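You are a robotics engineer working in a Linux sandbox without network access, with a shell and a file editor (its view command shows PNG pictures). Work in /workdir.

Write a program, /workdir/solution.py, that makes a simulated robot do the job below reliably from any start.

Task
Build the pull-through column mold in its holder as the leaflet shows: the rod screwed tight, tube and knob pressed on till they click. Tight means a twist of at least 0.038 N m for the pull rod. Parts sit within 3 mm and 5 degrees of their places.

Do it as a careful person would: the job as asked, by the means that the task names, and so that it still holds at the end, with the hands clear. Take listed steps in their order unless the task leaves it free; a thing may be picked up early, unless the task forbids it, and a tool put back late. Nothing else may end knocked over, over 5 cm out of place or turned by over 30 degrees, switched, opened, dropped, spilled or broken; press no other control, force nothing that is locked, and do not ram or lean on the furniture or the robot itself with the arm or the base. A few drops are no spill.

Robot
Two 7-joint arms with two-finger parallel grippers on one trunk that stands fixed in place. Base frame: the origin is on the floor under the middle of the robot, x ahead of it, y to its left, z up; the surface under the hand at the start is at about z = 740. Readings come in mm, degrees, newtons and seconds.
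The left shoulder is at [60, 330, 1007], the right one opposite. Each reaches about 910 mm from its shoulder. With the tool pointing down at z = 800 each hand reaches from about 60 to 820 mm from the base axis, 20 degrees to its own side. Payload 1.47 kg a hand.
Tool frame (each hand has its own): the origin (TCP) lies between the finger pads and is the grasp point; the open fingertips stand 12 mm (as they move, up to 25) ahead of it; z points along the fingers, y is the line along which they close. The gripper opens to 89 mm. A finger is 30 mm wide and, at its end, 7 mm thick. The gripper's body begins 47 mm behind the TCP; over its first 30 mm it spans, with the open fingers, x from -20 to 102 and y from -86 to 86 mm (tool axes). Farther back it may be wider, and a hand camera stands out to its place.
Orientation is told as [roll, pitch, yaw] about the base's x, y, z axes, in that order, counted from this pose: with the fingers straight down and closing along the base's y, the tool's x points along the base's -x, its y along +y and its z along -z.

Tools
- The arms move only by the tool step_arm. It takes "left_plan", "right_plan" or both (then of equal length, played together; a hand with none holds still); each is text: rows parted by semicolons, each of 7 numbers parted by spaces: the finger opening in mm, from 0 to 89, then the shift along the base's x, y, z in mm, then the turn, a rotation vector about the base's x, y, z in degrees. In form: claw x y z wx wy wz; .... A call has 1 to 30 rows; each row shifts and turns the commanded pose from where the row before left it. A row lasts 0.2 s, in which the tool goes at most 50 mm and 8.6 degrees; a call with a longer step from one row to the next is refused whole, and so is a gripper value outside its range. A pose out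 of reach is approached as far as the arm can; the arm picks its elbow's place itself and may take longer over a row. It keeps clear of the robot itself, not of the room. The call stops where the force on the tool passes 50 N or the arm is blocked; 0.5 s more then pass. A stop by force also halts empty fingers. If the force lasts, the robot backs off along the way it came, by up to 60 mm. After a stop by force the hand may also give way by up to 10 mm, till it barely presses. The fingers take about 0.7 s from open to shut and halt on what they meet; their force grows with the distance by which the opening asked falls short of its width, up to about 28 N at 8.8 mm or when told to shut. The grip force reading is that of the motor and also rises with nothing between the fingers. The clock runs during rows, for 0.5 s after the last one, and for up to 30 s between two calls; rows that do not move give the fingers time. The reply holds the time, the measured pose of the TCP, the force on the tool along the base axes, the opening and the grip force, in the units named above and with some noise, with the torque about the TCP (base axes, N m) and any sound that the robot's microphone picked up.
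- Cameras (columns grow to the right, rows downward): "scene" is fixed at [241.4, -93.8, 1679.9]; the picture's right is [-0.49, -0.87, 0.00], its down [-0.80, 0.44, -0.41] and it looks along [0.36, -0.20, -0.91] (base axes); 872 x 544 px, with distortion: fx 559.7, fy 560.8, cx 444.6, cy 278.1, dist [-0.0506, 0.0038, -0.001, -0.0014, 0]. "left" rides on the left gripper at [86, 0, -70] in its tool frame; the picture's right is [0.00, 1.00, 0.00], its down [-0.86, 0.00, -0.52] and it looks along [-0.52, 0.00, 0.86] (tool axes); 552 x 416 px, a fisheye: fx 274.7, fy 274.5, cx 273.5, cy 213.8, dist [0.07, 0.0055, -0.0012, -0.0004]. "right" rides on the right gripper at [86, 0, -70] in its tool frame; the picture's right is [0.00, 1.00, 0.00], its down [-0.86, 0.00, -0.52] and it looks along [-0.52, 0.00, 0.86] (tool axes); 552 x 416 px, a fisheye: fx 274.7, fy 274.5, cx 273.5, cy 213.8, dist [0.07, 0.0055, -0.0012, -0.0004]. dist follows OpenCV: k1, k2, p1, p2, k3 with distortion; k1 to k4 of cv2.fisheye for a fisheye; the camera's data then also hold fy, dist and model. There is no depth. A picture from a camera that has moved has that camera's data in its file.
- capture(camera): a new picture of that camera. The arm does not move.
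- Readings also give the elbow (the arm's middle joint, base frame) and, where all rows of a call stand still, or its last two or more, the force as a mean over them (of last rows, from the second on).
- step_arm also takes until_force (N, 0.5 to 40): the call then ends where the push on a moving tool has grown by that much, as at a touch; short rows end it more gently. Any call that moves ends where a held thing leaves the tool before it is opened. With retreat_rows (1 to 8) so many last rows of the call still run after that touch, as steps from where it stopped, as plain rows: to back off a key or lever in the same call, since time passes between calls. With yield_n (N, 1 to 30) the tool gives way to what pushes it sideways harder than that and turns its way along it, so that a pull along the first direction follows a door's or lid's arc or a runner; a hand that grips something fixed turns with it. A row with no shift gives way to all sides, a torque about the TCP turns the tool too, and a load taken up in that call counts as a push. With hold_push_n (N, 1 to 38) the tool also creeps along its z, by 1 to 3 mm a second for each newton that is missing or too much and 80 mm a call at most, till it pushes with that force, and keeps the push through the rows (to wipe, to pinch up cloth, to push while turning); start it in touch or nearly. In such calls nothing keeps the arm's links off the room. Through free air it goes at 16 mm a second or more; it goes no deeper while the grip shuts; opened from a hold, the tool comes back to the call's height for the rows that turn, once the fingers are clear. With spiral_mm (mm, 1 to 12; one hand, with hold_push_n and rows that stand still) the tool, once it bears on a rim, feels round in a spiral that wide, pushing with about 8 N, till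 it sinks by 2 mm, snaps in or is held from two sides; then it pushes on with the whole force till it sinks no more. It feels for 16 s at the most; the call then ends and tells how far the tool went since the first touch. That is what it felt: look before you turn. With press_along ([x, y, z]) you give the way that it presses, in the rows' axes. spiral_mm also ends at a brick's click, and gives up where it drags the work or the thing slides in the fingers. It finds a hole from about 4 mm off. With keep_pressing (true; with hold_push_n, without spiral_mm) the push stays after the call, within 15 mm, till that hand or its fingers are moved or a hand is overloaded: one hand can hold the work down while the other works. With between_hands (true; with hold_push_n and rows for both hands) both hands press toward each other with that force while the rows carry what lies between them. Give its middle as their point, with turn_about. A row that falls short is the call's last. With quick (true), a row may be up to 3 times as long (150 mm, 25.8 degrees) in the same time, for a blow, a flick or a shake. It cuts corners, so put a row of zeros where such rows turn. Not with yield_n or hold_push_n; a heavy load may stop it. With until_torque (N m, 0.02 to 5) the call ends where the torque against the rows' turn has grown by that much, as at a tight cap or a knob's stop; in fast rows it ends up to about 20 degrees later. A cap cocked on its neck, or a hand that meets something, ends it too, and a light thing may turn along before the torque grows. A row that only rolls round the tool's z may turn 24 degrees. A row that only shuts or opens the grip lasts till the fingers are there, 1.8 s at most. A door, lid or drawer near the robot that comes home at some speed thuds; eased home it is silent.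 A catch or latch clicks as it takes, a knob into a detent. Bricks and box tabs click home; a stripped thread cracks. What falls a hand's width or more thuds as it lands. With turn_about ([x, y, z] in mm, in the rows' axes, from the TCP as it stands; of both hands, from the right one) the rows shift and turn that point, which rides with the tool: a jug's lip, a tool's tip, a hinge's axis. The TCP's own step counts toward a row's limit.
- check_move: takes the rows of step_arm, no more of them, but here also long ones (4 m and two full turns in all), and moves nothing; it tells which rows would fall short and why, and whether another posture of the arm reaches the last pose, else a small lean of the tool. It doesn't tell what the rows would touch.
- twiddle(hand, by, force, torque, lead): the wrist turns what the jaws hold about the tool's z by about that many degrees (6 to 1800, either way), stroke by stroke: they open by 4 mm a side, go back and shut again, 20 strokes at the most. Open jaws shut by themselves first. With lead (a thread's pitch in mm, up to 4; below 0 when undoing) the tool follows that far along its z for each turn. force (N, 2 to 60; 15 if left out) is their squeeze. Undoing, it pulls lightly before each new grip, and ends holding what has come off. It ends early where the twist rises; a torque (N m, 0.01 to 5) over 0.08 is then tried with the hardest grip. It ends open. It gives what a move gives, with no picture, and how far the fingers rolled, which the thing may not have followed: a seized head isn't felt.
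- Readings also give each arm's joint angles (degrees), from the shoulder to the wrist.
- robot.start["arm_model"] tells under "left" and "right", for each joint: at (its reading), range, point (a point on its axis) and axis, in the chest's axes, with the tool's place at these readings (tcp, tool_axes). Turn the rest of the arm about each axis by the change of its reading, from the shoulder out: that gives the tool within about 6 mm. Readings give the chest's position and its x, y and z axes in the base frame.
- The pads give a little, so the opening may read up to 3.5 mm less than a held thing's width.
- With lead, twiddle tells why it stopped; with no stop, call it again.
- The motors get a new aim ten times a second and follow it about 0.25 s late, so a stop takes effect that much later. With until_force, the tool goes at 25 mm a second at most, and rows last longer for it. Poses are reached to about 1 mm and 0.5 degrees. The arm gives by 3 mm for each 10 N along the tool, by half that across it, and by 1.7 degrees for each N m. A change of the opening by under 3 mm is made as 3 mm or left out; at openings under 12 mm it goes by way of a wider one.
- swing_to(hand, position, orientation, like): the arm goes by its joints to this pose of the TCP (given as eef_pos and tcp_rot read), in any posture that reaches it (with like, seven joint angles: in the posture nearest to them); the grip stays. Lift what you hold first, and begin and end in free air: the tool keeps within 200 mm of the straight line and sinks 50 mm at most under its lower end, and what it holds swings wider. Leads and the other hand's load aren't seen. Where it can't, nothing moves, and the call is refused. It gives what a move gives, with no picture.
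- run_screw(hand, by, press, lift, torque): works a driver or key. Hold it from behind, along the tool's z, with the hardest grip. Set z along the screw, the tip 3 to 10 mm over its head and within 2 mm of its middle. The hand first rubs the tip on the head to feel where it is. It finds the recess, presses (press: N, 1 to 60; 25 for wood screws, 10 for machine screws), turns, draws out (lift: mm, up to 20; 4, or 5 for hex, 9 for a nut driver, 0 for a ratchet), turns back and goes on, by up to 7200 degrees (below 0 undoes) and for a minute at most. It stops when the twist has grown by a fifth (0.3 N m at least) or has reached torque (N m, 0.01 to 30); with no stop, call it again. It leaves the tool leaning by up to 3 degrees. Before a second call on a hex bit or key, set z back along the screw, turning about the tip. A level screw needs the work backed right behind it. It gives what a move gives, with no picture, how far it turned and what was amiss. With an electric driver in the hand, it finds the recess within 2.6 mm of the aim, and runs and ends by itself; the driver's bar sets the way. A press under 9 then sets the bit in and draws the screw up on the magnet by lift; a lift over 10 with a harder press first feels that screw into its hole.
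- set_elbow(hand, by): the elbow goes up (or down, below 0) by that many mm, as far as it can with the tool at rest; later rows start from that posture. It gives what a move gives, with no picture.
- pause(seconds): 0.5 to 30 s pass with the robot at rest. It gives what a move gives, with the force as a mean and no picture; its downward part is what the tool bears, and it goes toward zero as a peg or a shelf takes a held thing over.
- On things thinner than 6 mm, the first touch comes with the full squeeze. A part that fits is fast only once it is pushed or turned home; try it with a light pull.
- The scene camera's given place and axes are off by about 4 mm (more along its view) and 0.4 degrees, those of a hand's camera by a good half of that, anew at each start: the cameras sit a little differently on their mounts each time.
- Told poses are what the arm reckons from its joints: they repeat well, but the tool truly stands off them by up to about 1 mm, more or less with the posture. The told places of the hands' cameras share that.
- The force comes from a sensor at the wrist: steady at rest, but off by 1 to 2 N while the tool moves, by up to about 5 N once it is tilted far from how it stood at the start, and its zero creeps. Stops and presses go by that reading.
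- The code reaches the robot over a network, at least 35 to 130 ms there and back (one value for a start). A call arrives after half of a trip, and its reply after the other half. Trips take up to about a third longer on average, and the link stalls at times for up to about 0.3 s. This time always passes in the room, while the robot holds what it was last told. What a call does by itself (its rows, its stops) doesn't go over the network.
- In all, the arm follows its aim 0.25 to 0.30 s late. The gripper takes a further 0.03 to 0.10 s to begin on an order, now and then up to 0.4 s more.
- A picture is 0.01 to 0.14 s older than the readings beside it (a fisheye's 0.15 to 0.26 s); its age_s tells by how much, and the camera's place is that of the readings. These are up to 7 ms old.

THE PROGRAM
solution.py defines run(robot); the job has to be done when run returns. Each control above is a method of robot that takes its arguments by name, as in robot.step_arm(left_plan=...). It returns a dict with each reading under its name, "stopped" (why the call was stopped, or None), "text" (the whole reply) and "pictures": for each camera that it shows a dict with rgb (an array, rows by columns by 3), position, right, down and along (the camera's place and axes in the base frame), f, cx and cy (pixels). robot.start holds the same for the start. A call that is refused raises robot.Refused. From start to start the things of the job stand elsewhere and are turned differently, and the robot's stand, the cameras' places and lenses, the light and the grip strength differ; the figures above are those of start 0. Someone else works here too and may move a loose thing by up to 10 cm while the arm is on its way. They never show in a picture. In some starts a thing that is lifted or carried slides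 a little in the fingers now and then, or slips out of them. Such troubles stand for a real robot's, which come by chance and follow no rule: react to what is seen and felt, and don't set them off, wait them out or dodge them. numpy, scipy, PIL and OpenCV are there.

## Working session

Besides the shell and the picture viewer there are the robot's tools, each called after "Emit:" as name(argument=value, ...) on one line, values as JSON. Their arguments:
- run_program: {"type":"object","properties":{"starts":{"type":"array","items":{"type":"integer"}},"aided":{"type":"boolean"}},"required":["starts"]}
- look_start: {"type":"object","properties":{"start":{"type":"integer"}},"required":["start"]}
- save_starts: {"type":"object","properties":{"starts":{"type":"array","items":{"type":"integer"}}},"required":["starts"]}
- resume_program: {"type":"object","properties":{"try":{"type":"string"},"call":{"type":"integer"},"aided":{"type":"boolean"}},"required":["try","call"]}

Start 0 reads:
time_s: 0.0
left_eef_pos: [462.5, -3.8, 1052.6]
left_tcp_rot: [0.0, 0.0, 0.0]
left_contact_force: [0.0, 0.0, 0.0]
left_moment: [0.0, 0.0, 0.0]
left_opening: 88.8
left_grip_force: 0.1
left_joint angles: [25.0, 9.0, 16.2, 92.3, -2.6, 79.1, -138.6]
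left_elbow: [140.1, 276.1, 1288.9]
right_eef_pos: [403.3, -498.6, 1081.2]
right_tcp_rot: [-0.1, -0.1, 0.1]
right_contact_force: [0.0, 0.0, 0.0]
right_moment: [0.0, 0.0, 0.0]
right_opening: 88.8
right_grip_force: 0.1
right_joint angles: [-67.4, -23.3, 33.1, 116.8, 12.5, 83.0, 141.9]
right_elbow: [57.1, -249.1, 1293.8]
chest position: [-0.1, 0.2, 1006.9]
chest axes: [[1.0, 0.0, 0.0], [0.0, 1.0, 0.0], [0.0, 0.0, 1.0]]
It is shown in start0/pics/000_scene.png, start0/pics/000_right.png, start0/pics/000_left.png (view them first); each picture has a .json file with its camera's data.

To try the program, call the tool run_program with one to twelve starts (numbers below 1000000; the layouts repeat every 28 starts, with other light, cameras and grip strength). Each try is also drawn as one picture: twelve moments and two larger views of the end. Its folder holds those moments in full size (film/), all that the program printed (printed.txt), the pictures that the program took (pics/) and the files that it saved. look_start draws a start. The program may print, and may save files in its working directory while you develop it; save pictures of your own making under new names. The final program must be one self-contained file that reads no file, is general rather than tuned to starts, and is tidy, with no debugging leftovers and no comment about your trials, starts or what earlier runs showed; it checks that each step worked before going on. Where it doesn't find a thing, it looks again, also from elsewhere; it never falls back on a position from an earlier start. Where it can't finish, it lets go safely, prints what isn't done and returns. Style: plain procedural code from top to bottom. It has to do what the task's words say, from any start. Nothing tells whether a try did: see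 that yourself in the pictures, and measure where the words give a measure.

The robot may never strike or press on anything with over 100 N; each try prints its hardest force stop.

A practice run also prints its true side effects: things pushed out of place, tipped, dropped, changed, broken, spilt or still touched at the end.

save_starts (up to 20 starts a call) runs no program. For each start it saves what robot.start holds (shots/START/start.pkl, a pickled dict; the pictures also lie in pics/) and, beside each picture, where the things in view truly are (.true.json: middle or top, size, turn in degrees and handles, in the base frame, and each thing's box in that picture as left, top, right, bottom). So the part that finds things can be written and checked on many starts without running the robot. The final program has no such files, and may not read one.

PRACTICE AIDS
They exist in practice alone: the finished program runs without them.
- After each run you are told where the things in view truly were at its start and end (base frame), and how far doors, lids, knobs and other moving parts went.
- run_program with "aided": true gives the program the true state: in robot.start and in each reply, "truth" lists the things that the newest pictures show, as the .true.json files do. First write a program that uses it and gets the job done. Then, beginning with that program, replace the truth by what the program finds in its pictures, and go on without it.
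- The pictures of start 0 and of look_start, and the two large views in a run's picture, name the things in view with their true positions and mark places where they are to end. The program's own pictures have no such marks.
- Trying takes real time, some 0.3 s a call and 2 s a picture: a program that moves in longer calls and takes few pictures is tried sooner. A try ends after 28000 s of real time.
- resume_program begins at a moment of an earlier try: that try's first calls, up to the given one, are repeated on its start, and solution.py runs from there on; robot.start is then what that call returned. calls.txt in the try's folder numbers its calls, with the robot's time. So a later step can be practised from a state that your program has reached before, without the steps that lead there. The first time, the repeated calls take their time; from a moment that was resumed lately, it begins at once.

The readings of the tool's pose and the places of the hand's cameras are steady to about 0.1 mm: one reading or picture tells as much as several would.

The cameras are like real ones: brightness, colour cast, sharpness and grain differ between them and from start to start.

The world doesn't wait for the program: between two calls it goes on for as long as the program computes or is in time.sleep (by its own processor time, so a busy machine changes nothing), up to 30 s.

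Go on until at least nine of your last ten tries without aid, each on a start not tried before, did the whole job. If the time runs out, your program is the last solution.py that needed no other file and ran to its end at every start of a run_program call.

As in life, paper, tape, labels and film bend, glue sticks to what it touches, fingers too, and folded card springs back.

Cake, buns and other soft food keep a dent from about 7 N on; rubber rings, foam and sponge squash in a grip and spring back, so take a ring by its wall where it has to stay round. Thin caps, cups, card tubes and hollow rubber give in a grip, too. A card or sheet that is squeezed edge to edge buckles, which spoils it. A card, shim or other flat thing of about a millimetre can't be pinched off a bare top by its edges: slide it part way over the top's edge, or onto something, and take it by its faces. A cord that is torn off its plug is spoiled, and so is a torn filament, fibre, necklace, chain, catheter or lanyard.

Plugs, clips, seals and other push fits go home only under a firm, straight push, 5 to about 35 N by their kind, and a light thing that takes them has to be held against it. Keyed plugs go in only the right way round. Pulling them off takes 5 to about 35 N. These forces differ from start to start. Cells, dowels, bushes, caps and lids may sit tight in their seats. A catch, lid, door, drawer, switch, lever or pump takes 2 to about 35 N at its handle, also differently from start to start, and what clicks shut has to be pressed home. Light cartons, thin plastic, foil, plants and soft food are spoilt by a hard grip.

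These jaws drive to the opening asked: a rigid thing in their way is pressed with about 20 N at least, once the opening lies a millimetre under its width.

```bash
cd /workdir; ls -laR . | head -50; cat start0/pics/*.json
```

```text
.:
total 16
drwxr-xr-x  4 agent agent 4096 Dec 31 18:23 .
drwxr-xr-x 22 root  root  4096 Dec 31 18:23 ..
drwxr-xr-x  2 agent agent 4096 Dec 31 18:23 pics
drwxr-xr-x  3 agent agent 4096 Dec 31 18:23 start0

./pics:
total 8
drwxr-xr-x 2 agent agent 4096 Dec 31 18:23 .
drwxr-xr-x 4 agent agent 4096 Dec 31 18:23 ..

./start0:
total 12
drwxr-xr-x 3 agent agent 4096 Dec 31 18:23 .
drwxr-xr-x 4 agent agent 4096 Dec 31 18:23 ..
drwxr-xr-x 2 agent agent 4096 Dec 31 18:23 pics

./start0/pics:
total 1332
drwxr-xr-x 2 agent agent   4096 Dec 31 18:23 .
drwxr-xr-x 3 agent agent   4096 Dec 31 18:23 ..
-rw-r--r-- 1 agent agent    268 Jan  1  1970 000_left.json
-rw-r--r-- 1 agent agent 329855 Jan  1  1970 000_left.png
-rw-r--r-- 1 agent agent    271 Jan  1  1970 000_right.json
-rw-r--r-- 1 agent agent 305895 Jan  1  1970 000_right.png
-rw-r--r-- 1 agent agent    276 Jan  1  1970 000_scene.json
-rw-r--r-- 1 agent agent 703056 Jan  1  1970 000_scene.png
{"position": [377.0, -4.4, 1122.9], "right": [0.0017, 1.0, 0.0004], "down": [0.8558, -0.0017, 0.5174], "along": [0.5174, -0.0005, -0.8558], "f": 274.7, "cx": 273.5, "cy": 213.8, "fy": 274.5, "dist": [0.07, 0.0055, -0.0012, -0.0004], "model": "fisheye", "age_s": 0.199}{"position": [317.8, -498.3, 1152.0], "right": [-0.0005, 1.0, -0.0022], "down": [0.8545, 0.0016, 0.5193], "along": [0.5193, -0.0017, -0.8545], "f": 274.7, "cx": 273.5, "cy": 213.8, "fy": 274.5, "dist": [0.07, 0.0055, -0.0012, -0.0004], "model": "fisheye", "age_s": 0.215}{"position": [241.4, -93.8, 1679.9], "right": [-0.4863, -0.8738, 0.0], "down":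 [-0.7977, 0.4439, -0.4083], "along": [0.3567, -0.1985, -0.9129], "f": 559.7, "cx": 444.6, "cy": 278.1, "fy": 560.8, "dist": [-0.0506, 0.0038, -0.001, -0.0014, 0], "model": "radial", "age_s": 0.129}
```

View /workdir/start0/pics/000_scene.png

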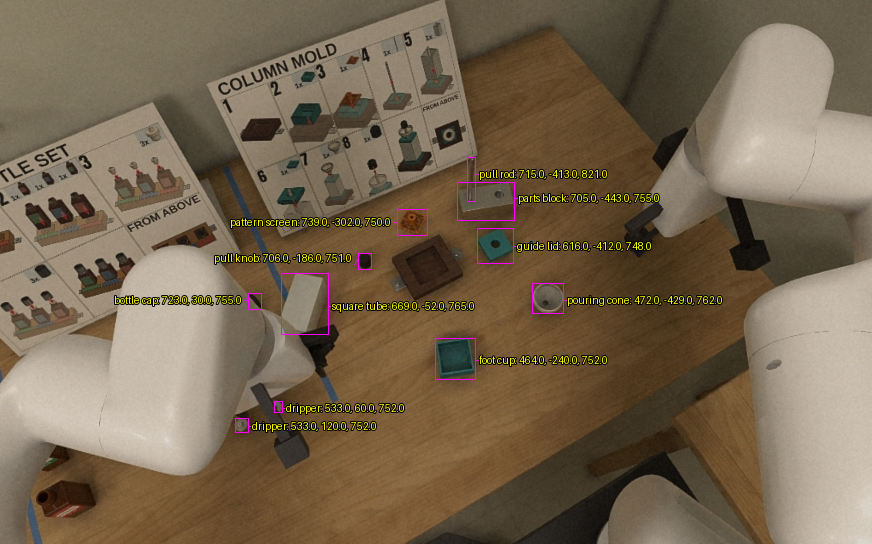

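View /workdir/start0/pics/000_right.png

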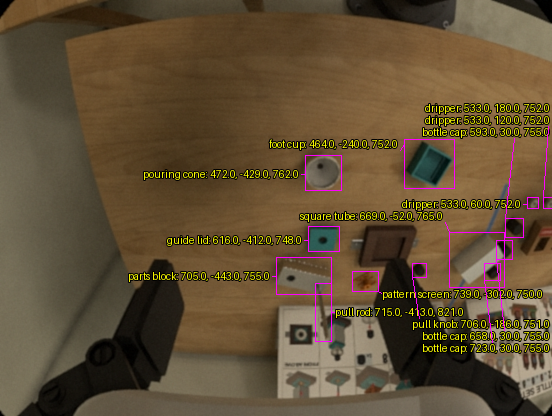

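View /workdir/start0/pics/000_left.png

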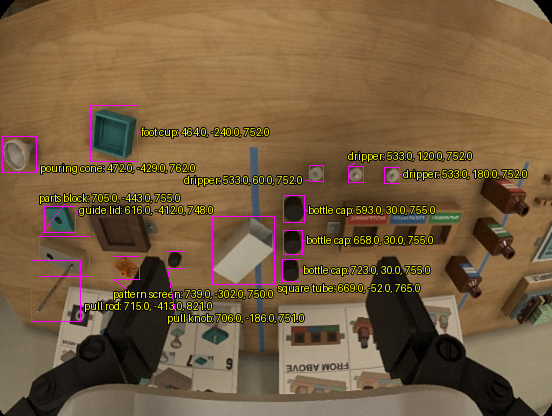

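Emit:
save_starts(starts=[0,1,2,3,4,5,6,7,8,9,10,11,12,13,14,15,16,17,18,19])

```text
shots/0: start.pkl, pics/000_scene.true.json, pics/000_right.true.json, pics/000_left.true.json
shots/1: start.pkl, pics/000_scene.true.json, pics/000_right.true.json, pics/000_left.true.json
shots/2: start.pkl, pics/000_scene.true.json, pics/000_right.true.json, pics/000_left.true.json
shots/3: start.pkl, pics/000_scene.true.json, pics/000_right.true.json, pics/000_left.true.json
shots/4: start.pkl, pics/000_scene.true.json, pics/000_right.true.json, pics/000_left.true.json
shots/5: start.pkl, pics/000_scene.true.json, pics/000_right.true.json, pics/000_left.true.json
shots/6: start.pkl, pics/000_scene.true.json, pics/000_right.true.json, pics/000_left.true.json
shots/7: start.pkl, pics/000_scene.true.json, pics/000_right.true.json, pics/000_left.true.json
shots/8: start.pkl, pics/000_scene.true.json, pics/000_right.true.json, pics/000_left.true.json
shots/9: start.pkl, pics/000_scene.true.json, pics/000_right.true.json, pics/000_left.true.json
shots/10: start.pkl, pics/000_scene.true.json, pics/000_right.true.json, pics/000_left.true.json
shots/11: start.pkl, pics/000_scene.true.json, pics/000_right.true.json, pics/000_left.true.json
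shots/12: start.pkl, pics/000_scene.true.json, pics/000_right.true.json, pics/000_left.true.json
shots/13: start.pkl, pics/000_scene.true.json, pics/000_right.true.json, pics/000_left.true.json
shots/14: start.pkl, pics/000_scene.true.json, pics/000_right.true.json, pics/000_left.true.json
shots/15: start.pkl, pics/000_scene.true.json, pics/000_right.true.json, pics/000_left.true.json
shots/16: start.pkl, pics/000_scene.true.json, pics/000_right.true.json, pics/000_left.true.json
shots/17: start.pkl, pics/000_scene.true.json, pics/000_right.true.json, pics/000_left.true.json
shots/18: start.pkl, pics/000_scene.true.json, pics/000_right.true.json, pics/000_left.true.json
shots/19: start.pkl, pics/000_scene.true.json, pics/000_right.true.json, pics/000_left.true.json
```

```bash
cd /workdir; nproc; free -g; python3 -c "
import cv2,numpy,scipy,PIL,sys;print(cv2.__version__,numpy.__version__,scipy.__version__,PIL.__version__,sys.version)"; pip list 2>/dev/null | head -50
```

```text
2
               total        used        free      shared  buff/cache   available
Mem:               3           0           3           0           0           3
Swap:              0           0           0
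4.12.0 2.3.5 1.16.1 12.3.0 3.13.15 (main, Aug  5 2026, 12:25:43) [GCC 15.3.0]
```

Emit:
save_starts(starts=[20,21,22,23,24,25,26,27])

```text
shots/20: start.pkl, pics/000_scene.true.json, pics/000_right.true.json, pics/000_left.true.json
shots/21: start.pkl, pics/000_scene.true.json, pics/000_right.true.json, pics/000_left.true.json
shots/22: start.pkl, pics/000_scene.true.json, pics/000_right.true.json, pics/000_left.true.json
shots/23: start.pkl, pics/000_scene.true.json, pics/000_right.true.json, pics/000_left.true.json
shots/24: start.pkl, pics/000_scene.true.json, pics/000_right.true.json, pics/000_left.true.json
shots/25: start.pkl, pics/000_scene.true.json, pics/000_right.true.json, pics/000_left.true.json
shots/26: start.pkl, pics/000_scene.true.json, pics/000_right.true.json, pics/000_left.true.json
shots/27: start.pkl, pics/000_scene.true.json, pics/000_right.true.json, pics/000_left.true.json
```

```bash
cd /workdir; ls shots/0 shots/0/pics; cat shots/0/pics/000_scene.true.json; echo; python3 -c "
import pickle
d=pickle.load(open('shots/0/start.pkl','rb'))
for k,v in d.items():
    if k=='pictures':
        for c,p in v.items(): print(c,{a:(b if a!='rgb' else b.shape) for a,b in p.items()})
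    else: print(k,repr(v))
"
```

```text
shots/0:
pics
start.pkl

shots/0/pics:
000_left.json
000_left.png
000_left.true.json
000_right.json
000_right.png
000_right.true.json
000_scene.json
000_scene.png
000_scene.true.json
{"time_s": 0.0, "things": [{"name": "foot cup", "centre": [464.0, -240.0, 752.0], "size": [58.0, 58.0, 25.0], "yaw": 70.0, "tilt": 0, "foot_top_z": [740.0, 765.0], "box": [435, 338, 475, 379]}, {"name": "pattern screen", "centre": [739.0, -302.0, 750.0], "size": [42.0, 42.0, 20.0], "yaw": 38.0, "tilt": 0, "foot_top_z": [740.0, 760.0], "box": [397, 209, 427, 235]}, {"name": "guide lid", "centre": [616.0, -412.0, 748.0], "size": [50.0, 50.0, 16.0], "yaw": 88.0, "tilt": 0, "foot_top_z": [740.0, 756.0], "box": [477, 228, 513, 263]}, {"name": "pouring cone", "centre": [472.0, -429.0, 762.0], "size": [52.0, 52.0, 44.0], "yaw": 146.0, "tilt": 0, "foot_top_z": [740.0, 784.0], "box": [532, 283, 563, 313]}, {"name": "pull rod", "centre": [715.0, -413.0, 821.0], "size": [8.0, 8.0, 155.0], "yaw": 72.0, "tilt": 0, "foot_top_z": [744.0, 899.0], "box": [467, 157, 475, 201]}, {"name": "square tube", "centre": [669.0, -52.0, 765.0], "size": [50.0, 50.0, 100.0], "yaw": -28.0, "tilt": 90, "foot_top_z": [740.0, 790.0], "box": [281, 273, 328, 334]}, {"name": "pull knob", "centre": [706.0, -186.0, 751.0], "size": [24.0, 24.0, 22.0], "yaw": 46.0, "tilt": 0, "foot_top_z": [740.0, 762.0], "box": [358, 253, 371, 269]}, {"name": "dripper", "centre": [533.0, 60.0, 752.0], "size": [21.0, 21.0, 24.0], "yaw": 90.0, "tilt": 0, "foot_top_z": [740.0, 764.0], "box": [274, 401, 282, 412]}, {"name": "bottle cap", "centre": [593.0, 30.0, 755.0], "size": [30.0, 30.0, 30.0], "yaw": 90.0, "tilt": 0, "foot_top_z": [740.0, 770.0]}, {"name": "dripper", "centre": [533.0, 120.0, 752.0], "size":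 [21.0, 21.0, 24.0], "yaw": 90.0, "tilt": 0, "foot_top_z": [740.0, 764.0], "box": [235, 418, 248, 432]}, {"name": "bottle cap", "centre": [658.0, 30.0, 755.0], "size": [30.0, 30.0, 30.0], "yaw": 90.0, "tilt": 0, "foot_top_z": [740.0, 770.0]}, {"name": "dripper", "centre": [533.0, 180.0, 752.0], "size": [21.0, 21.0, 24.0], "yaw": 90.0, "tilt": 0, "foot_top_z": [740.0, 764.0]}, {"name": "bottle cap", "centre": [723.0, 30.0, 755.0], "size": [30.0, 30.0, 30.0], "yaw": 90.0, "tilt": 0, "foot_top_z": [740.0, 770.0], "box": [248, 293, 261, 309]}, {"name": "parts block", "centre": [705.0, -443.0, 755.0], "size": [100.0, 48.0, 30.0], "yaw": -108.0, "tilt": 0, "foot_top_z": [740.0, 770.0], "box": [457, 182, 514, 220]}]}
stopped None
text 'time_s: 0.0\nleft_eef_pos: [462.5, -3.8, 1052.6]\nleft_tcp_rot: [0.0, 0.0, 0.0]\nleft_contact_force: [0.0, 0.0, 0.0]\nleft_moment: [0.0, 0.0, 0.0]\nleft_opening: 88.8\nleft_grip_force: 0.1\nleft_joint angles: [25.0, 9.0, 16.2, 92.3, -2.6, 79.1, -138.6]\nleft_elbow: [140.1, 276.1, 1288.9]\nright_eef_pos: [403.3, -498.6, 1081.2]\nright_tcp_rot: [-0.1, -0.1, 0.1]\nright_contact_force: [0.0, 0.0, 0.0]\nright_moment: [0.0, 0.0, 0.0]\nright_opening: 88.8\nright_grip_force: 0.1\nright_joint angles: [-67.4, -23.3, 33.1, 116.8, 12.5, 83.0, 141.9]\nright_elbow: [57.1, -249.1, 1293.8]\nchest position: [-0.1, 0.2, 1006.9]\nchest axes: [[1.0, 0.0, 0.0], [0.0, 1.0, 0.0], [0.0, 0.0, 1.0]]'
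time_s 0.0
left_eef_pos [462.5, -3.8, 1052.6]
left_tcp_rot [0.0, 0.0, 0.0]
left_contact_force [0.0, 0.0, 0.0]
left_moment [0.0, 0.0, 0.0]
left_opening 88.8
left_grip_force 0.1
left_joint angles [25.0, 9.0, 16.2, 92.3, -2.6, 79.1, -138.6]
left_elbow [140.1, 276.1, 1288.9]
right_eef_pos [403.3, -498.6, 1081.2]
right_tcp_rot [-0.1, -0.1, 0.1]
right_contact_force [0.0, 0.0, 0.0]
right_moment [0.0, 0.0, 0.0]
right_opening 88.8
right_grip_force 0.1
right_joint angles [-67.4, -23.3, 33.1, 116.8, 12.5, 83.0, 141.9]
right_elbow [57.1, -249.1, 1293.8]
chest position [-0.1, 0.2, 1006.9]
chest axes [[1.0, 0.0, 0.0], [0.0, 1.0, 0.0], [0.0, 0.0, 1.0]]
scene {'position': array([ 241.4,  -93.8, 1679.9]), 'right': array([-0.4863, -0.8738,  0.    ]), 'down': array([-0.7977,  0.4439, -0.4083]), 'along': array([ 0.3567, -0.1985, -0.9129]), 'f': 559.7, 'cx': 444.6, 'cy': 278.1, 'fy': 560.8, 'dist': array([-0.0506,  0.0038, -0.001 , -0.0014,  0.    ]), 'model': 'radial', 'age_s': 0.129, 'rgb': (544, 872, 3)}
right {'position': array([ 317.8, -498.3, 1152. ]), 'right': array([-5.0e-04,  1.0e+00, -2.2e-03]), 'down': array([0.8545, 0.0016, 0.5193]), 'along': array([ 0.5193, -0.0017, -0.8545]), 'f': 274.7, 'cx': 273.5, 'cy': 213.8, 'fy': 274.5, 'dist': array([ 0.07  ,  0.0055, -0.0012, -0.0004]), 'model': 'fisheye', 'age_s': 0.215, 'rgb': (416, 552, 3)}
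left {'position': array([ 377. ,   -4.4, 1122.9]), 'right': array([1.7e-03, 1.0e+00, 4.0e-04]), 'down': array([ 0.8558, -0.0017,  0.5174]), 'along': array([ 5.174e-01, -5.000e-04, -8.558e-01]), 'f': 274.7, 'cx': 273.5, 'cy': 213.8, 'fy': 274.5, 'dist': array([ 0.07  ,  0.0055, -0.0012, -0.0004]), 'model': 'fisheye', 'age_s': 0.199, 'rgb': (416, 552, 3)}
arm_model {'left': {'at': [25.01, 9.0, 16.17, 92.34, -2.56, 79.07, -138.56], 'range': [[-175.0, 175.0], [-116.0, 118.0], [-175.0, 175.0], [-3.0, 181.0], [-175.0, 175.0], [-95.0, 178.0], [-175.0, 175.0]], 'point': [[60.0, 330.0, 0.0], [60.0, 330.0, 0.0], [101.5, 310.6, 289.4], [140.5, 276.3, 281.5], [405.7, 46.4, 292.3], [405.7, 46.4, 292.3], [462.6, -3.8, 195.3]], 'axis': [[0.0, 0.0, -1.0], [0.4228, 0.9062, 0.0], [-0.1417, 0.0661, -0.9877], [0.6553, 0.7541, -0.0436], [-0.7355, 0.6502, 0.1904], [0.6623, 0.7492, 0.0002], [0.0005, -0.0007, 1.0]], 'slides': [False, False, False, False, False, False, False], 'tcp': [462.6, -3.7, 45.5], 'tool_axes': [[-1.0, 0.0007, 0.0005], [0.0007, 1.0, 0.0007], [-0.0005, 0.0007, -1.0]]}, 'right': {'at': [-67.38, -23.26, 33.06, 116.83, 12.5, 82.98, 141.89], 'range': [[-175.0, 175.0], [-116.0, 118.0], [-175.0, 175.0], [-3.0, 181.0], [-175.0, 175.0], [-95.0, 178.0], [-175.0, 175.0]], 'point': [[60.0, -330.0, 0.0], [60.0, -330.0, 0.0], [15.5, -223.2, 269.2], [57.5, -249.5, 286.6], [342.8, -451.3, 320.8], [342.8, -451.3, 320.8], [402.9, -498.3, 224.0]], 'axis': [[0.0, 0.0, 1.0], [0.9231, 0.3846, 0.0], [-0.1519, 0.3645, 0.9187], [0.5809, 0.785, -0.2154], [0.7822, -0.6115, -0.1194], [0.6159, 0.7878, -0.0006], [0.0019, -0.0022, -1.0]], 'slides': [False, False, False, False, False, False, False], 'tcp': [403.2, -498.6, 74.2], 'tool_axes': [[-1.0, -0.0017, -0.0019], [-0.0017, 1.0, -0.0022], [0.0019, -0.0022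, -1.0]]}}
```

```bash
cd /workdir; mkdir -p w; python3 -c "
import pickle,cv2,numpy as np
ims=[]
for s in range(28):
    d=pickle.load(open(f'shots/{s}/start.pkl','rb'))
    im=d['pictures']['scene']['rgb'][:,:,::-1].copy()
    cv2.putText(im,str(s),(10,40),0,1.2,(0,0,255),3)
    ims.append(im)
for k in range(0,28,4):
    cv2.imwrite(f'w/sc{k}.png',np.vstack([np.hstack(ims[k:k+2]),np.hstack(ims[k+2:k+4])]))
d=pickle.load(open('shots/0/start.pkl','rb'))
im=d['pictures']['scene']['rgb'][:,:,::-1]
cv2.imwrite('w/leaf0.png',cv2.resize(im[0:250,190:500],None,fx=4,fy=4,interpolation=cv2.INTER_CUBIC))
"
python3 - <<'E'
import json
for s in range(28):
    T={}
    for c in ['scene','right','left']:
        for t in json.load(open(f'/workdir/shots/{s}/pics/000_{c}.true.json'))['things']:
            T[(t['name'],tuple(t['centre']))]=t
    print(s,'; '.join(f"{t['name']} {[int(x) for x in t['centre']]} y{t['yaw']:.0f} t{t['tilt']}" for t in sorted(T.values(),key=lambda t:t['name']) if t['name'] not in('dripper','bottle cap')))
E
```

```text
0 foot cup [464, -240, 752] y70 t0; guide lid [616, -412, 748] y88 t0; parts block [705, -443, 755] y-108 t0; pattern screen [739, -302, 750] y38 t0; pouring cone [472, -429, 762] y146 t0; pull knob [706, -186, 751] y46 t0; pull rod [715, -413, 821] y72 t0; square tube [669, -52, 765] y-28 t90
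1 foot cup [592, -152, 752] y-55 t0; guide lid [472, -178, 748] y-34 t0; parts block [563, -436, 755] y-89 t0; pattern screen [441, -313, 750] y-174 t0; pouring cone [598, -538, 757] y33 t63; pull knob [618, -590, 751] y30 t0; pull rod [562, -404, 821] y91 t0; scent bottle leaflet [882, 220, 873] y-90 t0; square tube [354, -157, 765] y95 t90
2 foot cup [556, -433, 752] y57 t0; guide lid [485, -186, 748] y-128 t0; parts block [654, -440, 755] y-77 t0; pattern screen [774, -230, 750] y-15 t0; pouring cone [758, -521, 762] y165 t0; pull knob [543, -549, 751] y-177 t0; pull rod [646, -409, 821] y103 t0; square tube [529, -306, 765] y63 t90
3 foot cup [586, -159, 752] y-99 t0; guide lid [593, -570, 748] y114 t0; parts block [643, -430, 755] y-97 t0; pattern screen [488, -151, 750] y146 t0; pouring cone [518, -368, 762] y-21 t0; pull knob [555, -92, 751] y-101 t0; pull rod [647, -398, 821] y83 t0; square tube [648, -57, 765] y2 t90
4 foot cup [715, -187, 752] y-12 t0; guide lid [562, -478, 748] y-96 t0; pattern screen [726, -28, 750] y162 t0; pouring cone [581, -527, 762] y-101 t0; pull knob [417, -417, 751] y-46 t0; pull rod [749, -323, 821] y116 t0; square tube [510, -340, 765] y-23 t90
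5 foot cup [436, -177, 752] y53 t0; guide lid [532, -121, 748] y-26 t0; parts block [620, -444, 755] y-90 t0; pattern screen [676, -215, 750] y-73 t0; pouring cone [696, -411, 762] y36 t0; pull knob [487, -308, 751] y-175 t0; pull rod [620, -412, 821] y90 t0; square tube [678, -71, 765] y148 t90
6 foot cup [671, -443, 752] y-120 t0; guide lid [594, -90, 748] y-45 t0; parts block [566, -473, 755] y-93 t0; pattern screen [428, -332, 750] y-29 t0; pouring cone [506, -295, 762] y34 t0; pull knob [548, -182, 751] y-41 t0; pull rod [567, -441, 821] y87 t0; square tube [404, -163, 765] y175 t90
7 foot cup [518, -194, 752] y170 t0; guide lid [435, -532, 748] y171 t0; parts block [640, -531, 755] y-113 t0; pattern screen [550, -80, 750] y1 t0; pouring cone [414, -349, 762] y46 t0; pull knob [620, -435, 751] y88 t0; pull rod [652, -501, 821] y67 t0; square tube [697, -297, 765] y-38 t90
8 foot cup [337, -264, 752] y160 t0; guide lid [383, -513, 748] y68 t0; parts block [525, -522, 755] y-98 t0; pattern screen [371, -377, 750] y-104 t0; pouring cone [716, -144, 762] y153 t0; pull knob [730, -339, 751] y163 t0; pull rod [529, -491, 821] y82 t0; square tube [714, -232, 765] y-116 t90
9 eucalyptus scent bottle [733, 385, 788] y-96 t0; foot cup [607, -89, 752] y-47 t0; guide lid [501, -413, 748] y111 t0; light slat [548, 728, 749] y0 t0; notched rail [523, 605, 750] y-90 t0; notched rail [575, 605, 750] y-90 t0; parts block [691, -452, 755] y-66 t0; pattern screen [738, -340, 750] y170 t0; pouring cone [759, -471, 762] y173 t0; pull knob [486, -346, 751] y-74 t0; pull rod [678, -423, 821] y114 t0; rosemary scent bottle [548, 395, 788] y-87 t0; spearmint scent bottle [638, 415, 788] y-86 t0; square tube [738, -114, 765] y-59 t90
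10 foot cup [447, -356, 752] y-102 t0; guide lid [687, -263, 748] y-142 t0; parts block [653, -518, 755] y-105 t0; pattern screen [429, -167, 750] y172 t0; pouring cone [662, -653, 762] y127 t0; pull knob [365, -530, 751] y88 t0; pull rod [662, -487, 821] y75 t0; square tube [563, -197, 765] y98 t90
11 foot cup [511, -120, 752] y-54 t0; guide lid [679, -342, 748] y-93 t0; parts block [624, -448, 755] y-121 t0; pattern screen [503, -223, 750] y91 t0; pouring cone [460, -386, 762] y17 t0; pull knob [733, -445, 751] y111 t0; pull rod [641, -420, 821] y59 t0; square tube [694, -113, 765] y-86 t90
12 foot cup [820, -255, 752] y-106 t0; guide lid [472, -299, 748] y27 t0; parts block [636, -446, 755] y-64 t0; pattern screen [751, -141, 750] y-94 t0; pouring cone [575, -508, 757] y111 t62; pull knob [537, -215, 751] y3 t0; pull rod [622, -417, 821] y116 t0; square tube [479, -88, 765] y76 t90
13 foot cup [516, -106, 752] y149 t0; guide lid [704, -408, 748] y-117 t0; parts block [645, -528, 755] y-119 t0; pattern screen [695, -311, 750] y-16 t0; pouring cone [405, -296, 762] y-119 t0; pull knob [463, -455, 751] y-138 t0; pull rod [661, -499, 821] y61 t0; square tube [627, -114, 765] y90 t90
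14 foot cup [406, -190, 752] y-142 t0; guide lid [619, -415, 748] y-141 t0; pattern screen [733, -45, 750] y-126 t0; pouring cone [548, -280, 762] y-11 t0; pull knob [774, -237, 751] y-177 t0; pull rod [702, -435, 821] y102 t0; square tube [660, -123, 765] y77 t90
15 foot cup [550, -171, 752] y-78 t0; guide lid [488, -284, 748] y12 t0; parts block [630, -563, 755] y-61 t0; pattern screen [614, -266, 750] y10 t0; pouring cone [489, -650, 762] y118 t0; pull knob [466, -510, 751] y-110 t0; pull rod [615, -535, 821] y119 t0; rosemary scent bottle [498, 295, 788] y-87 t0; square tube [488, -405, 765] y-35 t90
16 foot cup [684, -145, 752] y-48 t0; guide lid [484, -247, 748] y-151 t0; parts block [610, -487, 755] y-60 t0; pattern screen [703, -241, 750] y-70 t0; pouring cone [410, -343, 762] y153 t0; pull knob [711, -353, 751] y127 t0; pull rod [594, -459, 821] y120 t0; square tube [473, -105, 765] y55 t90
17 foot cup [590, -112, 752] y-3 t0; guide lid [796, -246, 748] y25 t0; parts block [700, -466, 755] y-96 t0; pattern screen [714, -108, 750] y-129 t0; pouring cone [576, -557, 762] y133 t0; pull knob [613, -360, 751] y-159 t0; pull rod [704, -435, 821] y84 t0; square tube [747, -371, 765] y-93 t90
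18 foot cup [453, -224, 752] y124 t0; guide lid [419, -417, 748] y157 t0; parts block [656, -365, 755] y-116 t0; pattern screen [679, -196, 750] y-80 t0; pouring cone [598, -518, 762] y172 t0; pull knob [520, -470, 751] y83 t0; pull rod [670, -336, 821] y64 t0; square tube [648, -92, 765] y-80 t90
19 foot cup [505, -47, 752] y153 t0; guide lid [446, -416, 748] y-39 t0; parts block [583, -430, 755] y-114 t0; pattern screen [699, -485, 750] y-57 t0; pouring cone [684, -144, 762] y59 t0; pull knob [673, -317, 751] y-42 t0; pull rod [596, -400, 821] y66 t0; square tube [410, -151, 765] y-130 t90
20 foot cup [452, -251, 752] y145 t0; guide lid [436, -484, 748] y3 t0; parts block [659, -409, 755] y-80 t0; pattern screen [622, -81, 750] y-89 t0; pouring cone [751, -413, 757] y107 t62; pull knob [479, -384, 751] y-126 t0; pull rod [653, -377, 821] y100 t0; square tube [701, -160, 765] y-123 t90
21 foot cup [447, -311, 752] y84 t0; guide lid [664, -136, 748] y-76 t0; parts block [534, -404, 755] y-85 t0; pattern screen [709, -257, 750] y-110 t0; pouring cone [517, -306, 757] y61 t62; pull knob [502, -147, 751] y154 t0; pull rod [531, -372, 821] y95 t0; square tube [431, -55, 765] y-41 t90
22 foot cup [424, -317, 752] y82 t0; guide lid [503, -453, 748] y-37 t0; parts block [635, -456, 755] y-110 t0; pattern screen [646, -142, 750] y-68 t0; pouring cone [696, -462, 762] y-135 t0; pull knob [460, -530, 751] y78 t0; pull rod [646, -426, 821] y70 t0; square tube [484, -56, 765] y-89 t90
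23 foot cup [653, -274, 752] y82 t0; guide lid [436, -334, 748] y154 t0; parts block [585, -563, 755] y-68 t0; pattern screen [549, -191, 750] y166 t0; pouring cone [525, -315, 762] y109 t0; pull knob [488, -423, 751] y10 t0; pull rod [573, -534, 821] y112 t0; rosemary scent bottle [498, 295, 788] y-87 t0; square tube [707, -376, 765] y-178 t90
24 foot cup [458, -207, 752] y125 t0; guide lid [389, -429, 748] y-86 t0; parts block [587, -451, 755] y-88 t0; pattern screen [665, -389, 750] y70 t0; pouring cone [570, -282, 772] y-91 t0; pull knob [697, -273, 751] y-81 t0; pull rod [586, -419, 821] y92 t0; square tube [559, -80, 765] y126 t90
25 foot cup [667, -139, 752] y34 t0; guide lid [651, -400, 748] y-74 t0; parts block [802, -436, 755] y-56 t0; pattern screen [491, -254, 750] y32 t0; pouring cone [571, -337, 762] y47 t0; pull knob [623, -230, 751] y6 t0; pull rod [784, -409, 821] y124 t0; square tube [797, -169, 765] y-2 t90
26 foot cup [505, -410, 752] y3 t0; guide lid [659, -323, 748] y2 t0; parts block [628, -427, 755] y-73 t0; pattern screen [729, -231, 750] y121 t0; pouring cone [696, -465, 762] y-179 t0; pull knob [729, -357, 751] y-114 t0; pull rod [618, -396, 821] y107 t0; square tube [377, -224, 765] y12 t90
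27 foot cup [443, -238, 752] y150 t0; guide lid [728, -294, 748] y8 t0; pattern screen [685, -180, 750] y-13 t0; pouring cone [504, -335, 762] y26 t0; pull knob [408, -370, 751] y-145 t0; pull rod [665, -364, 821] y75 t0; square tube [390, -132, 765] y28 t90
```

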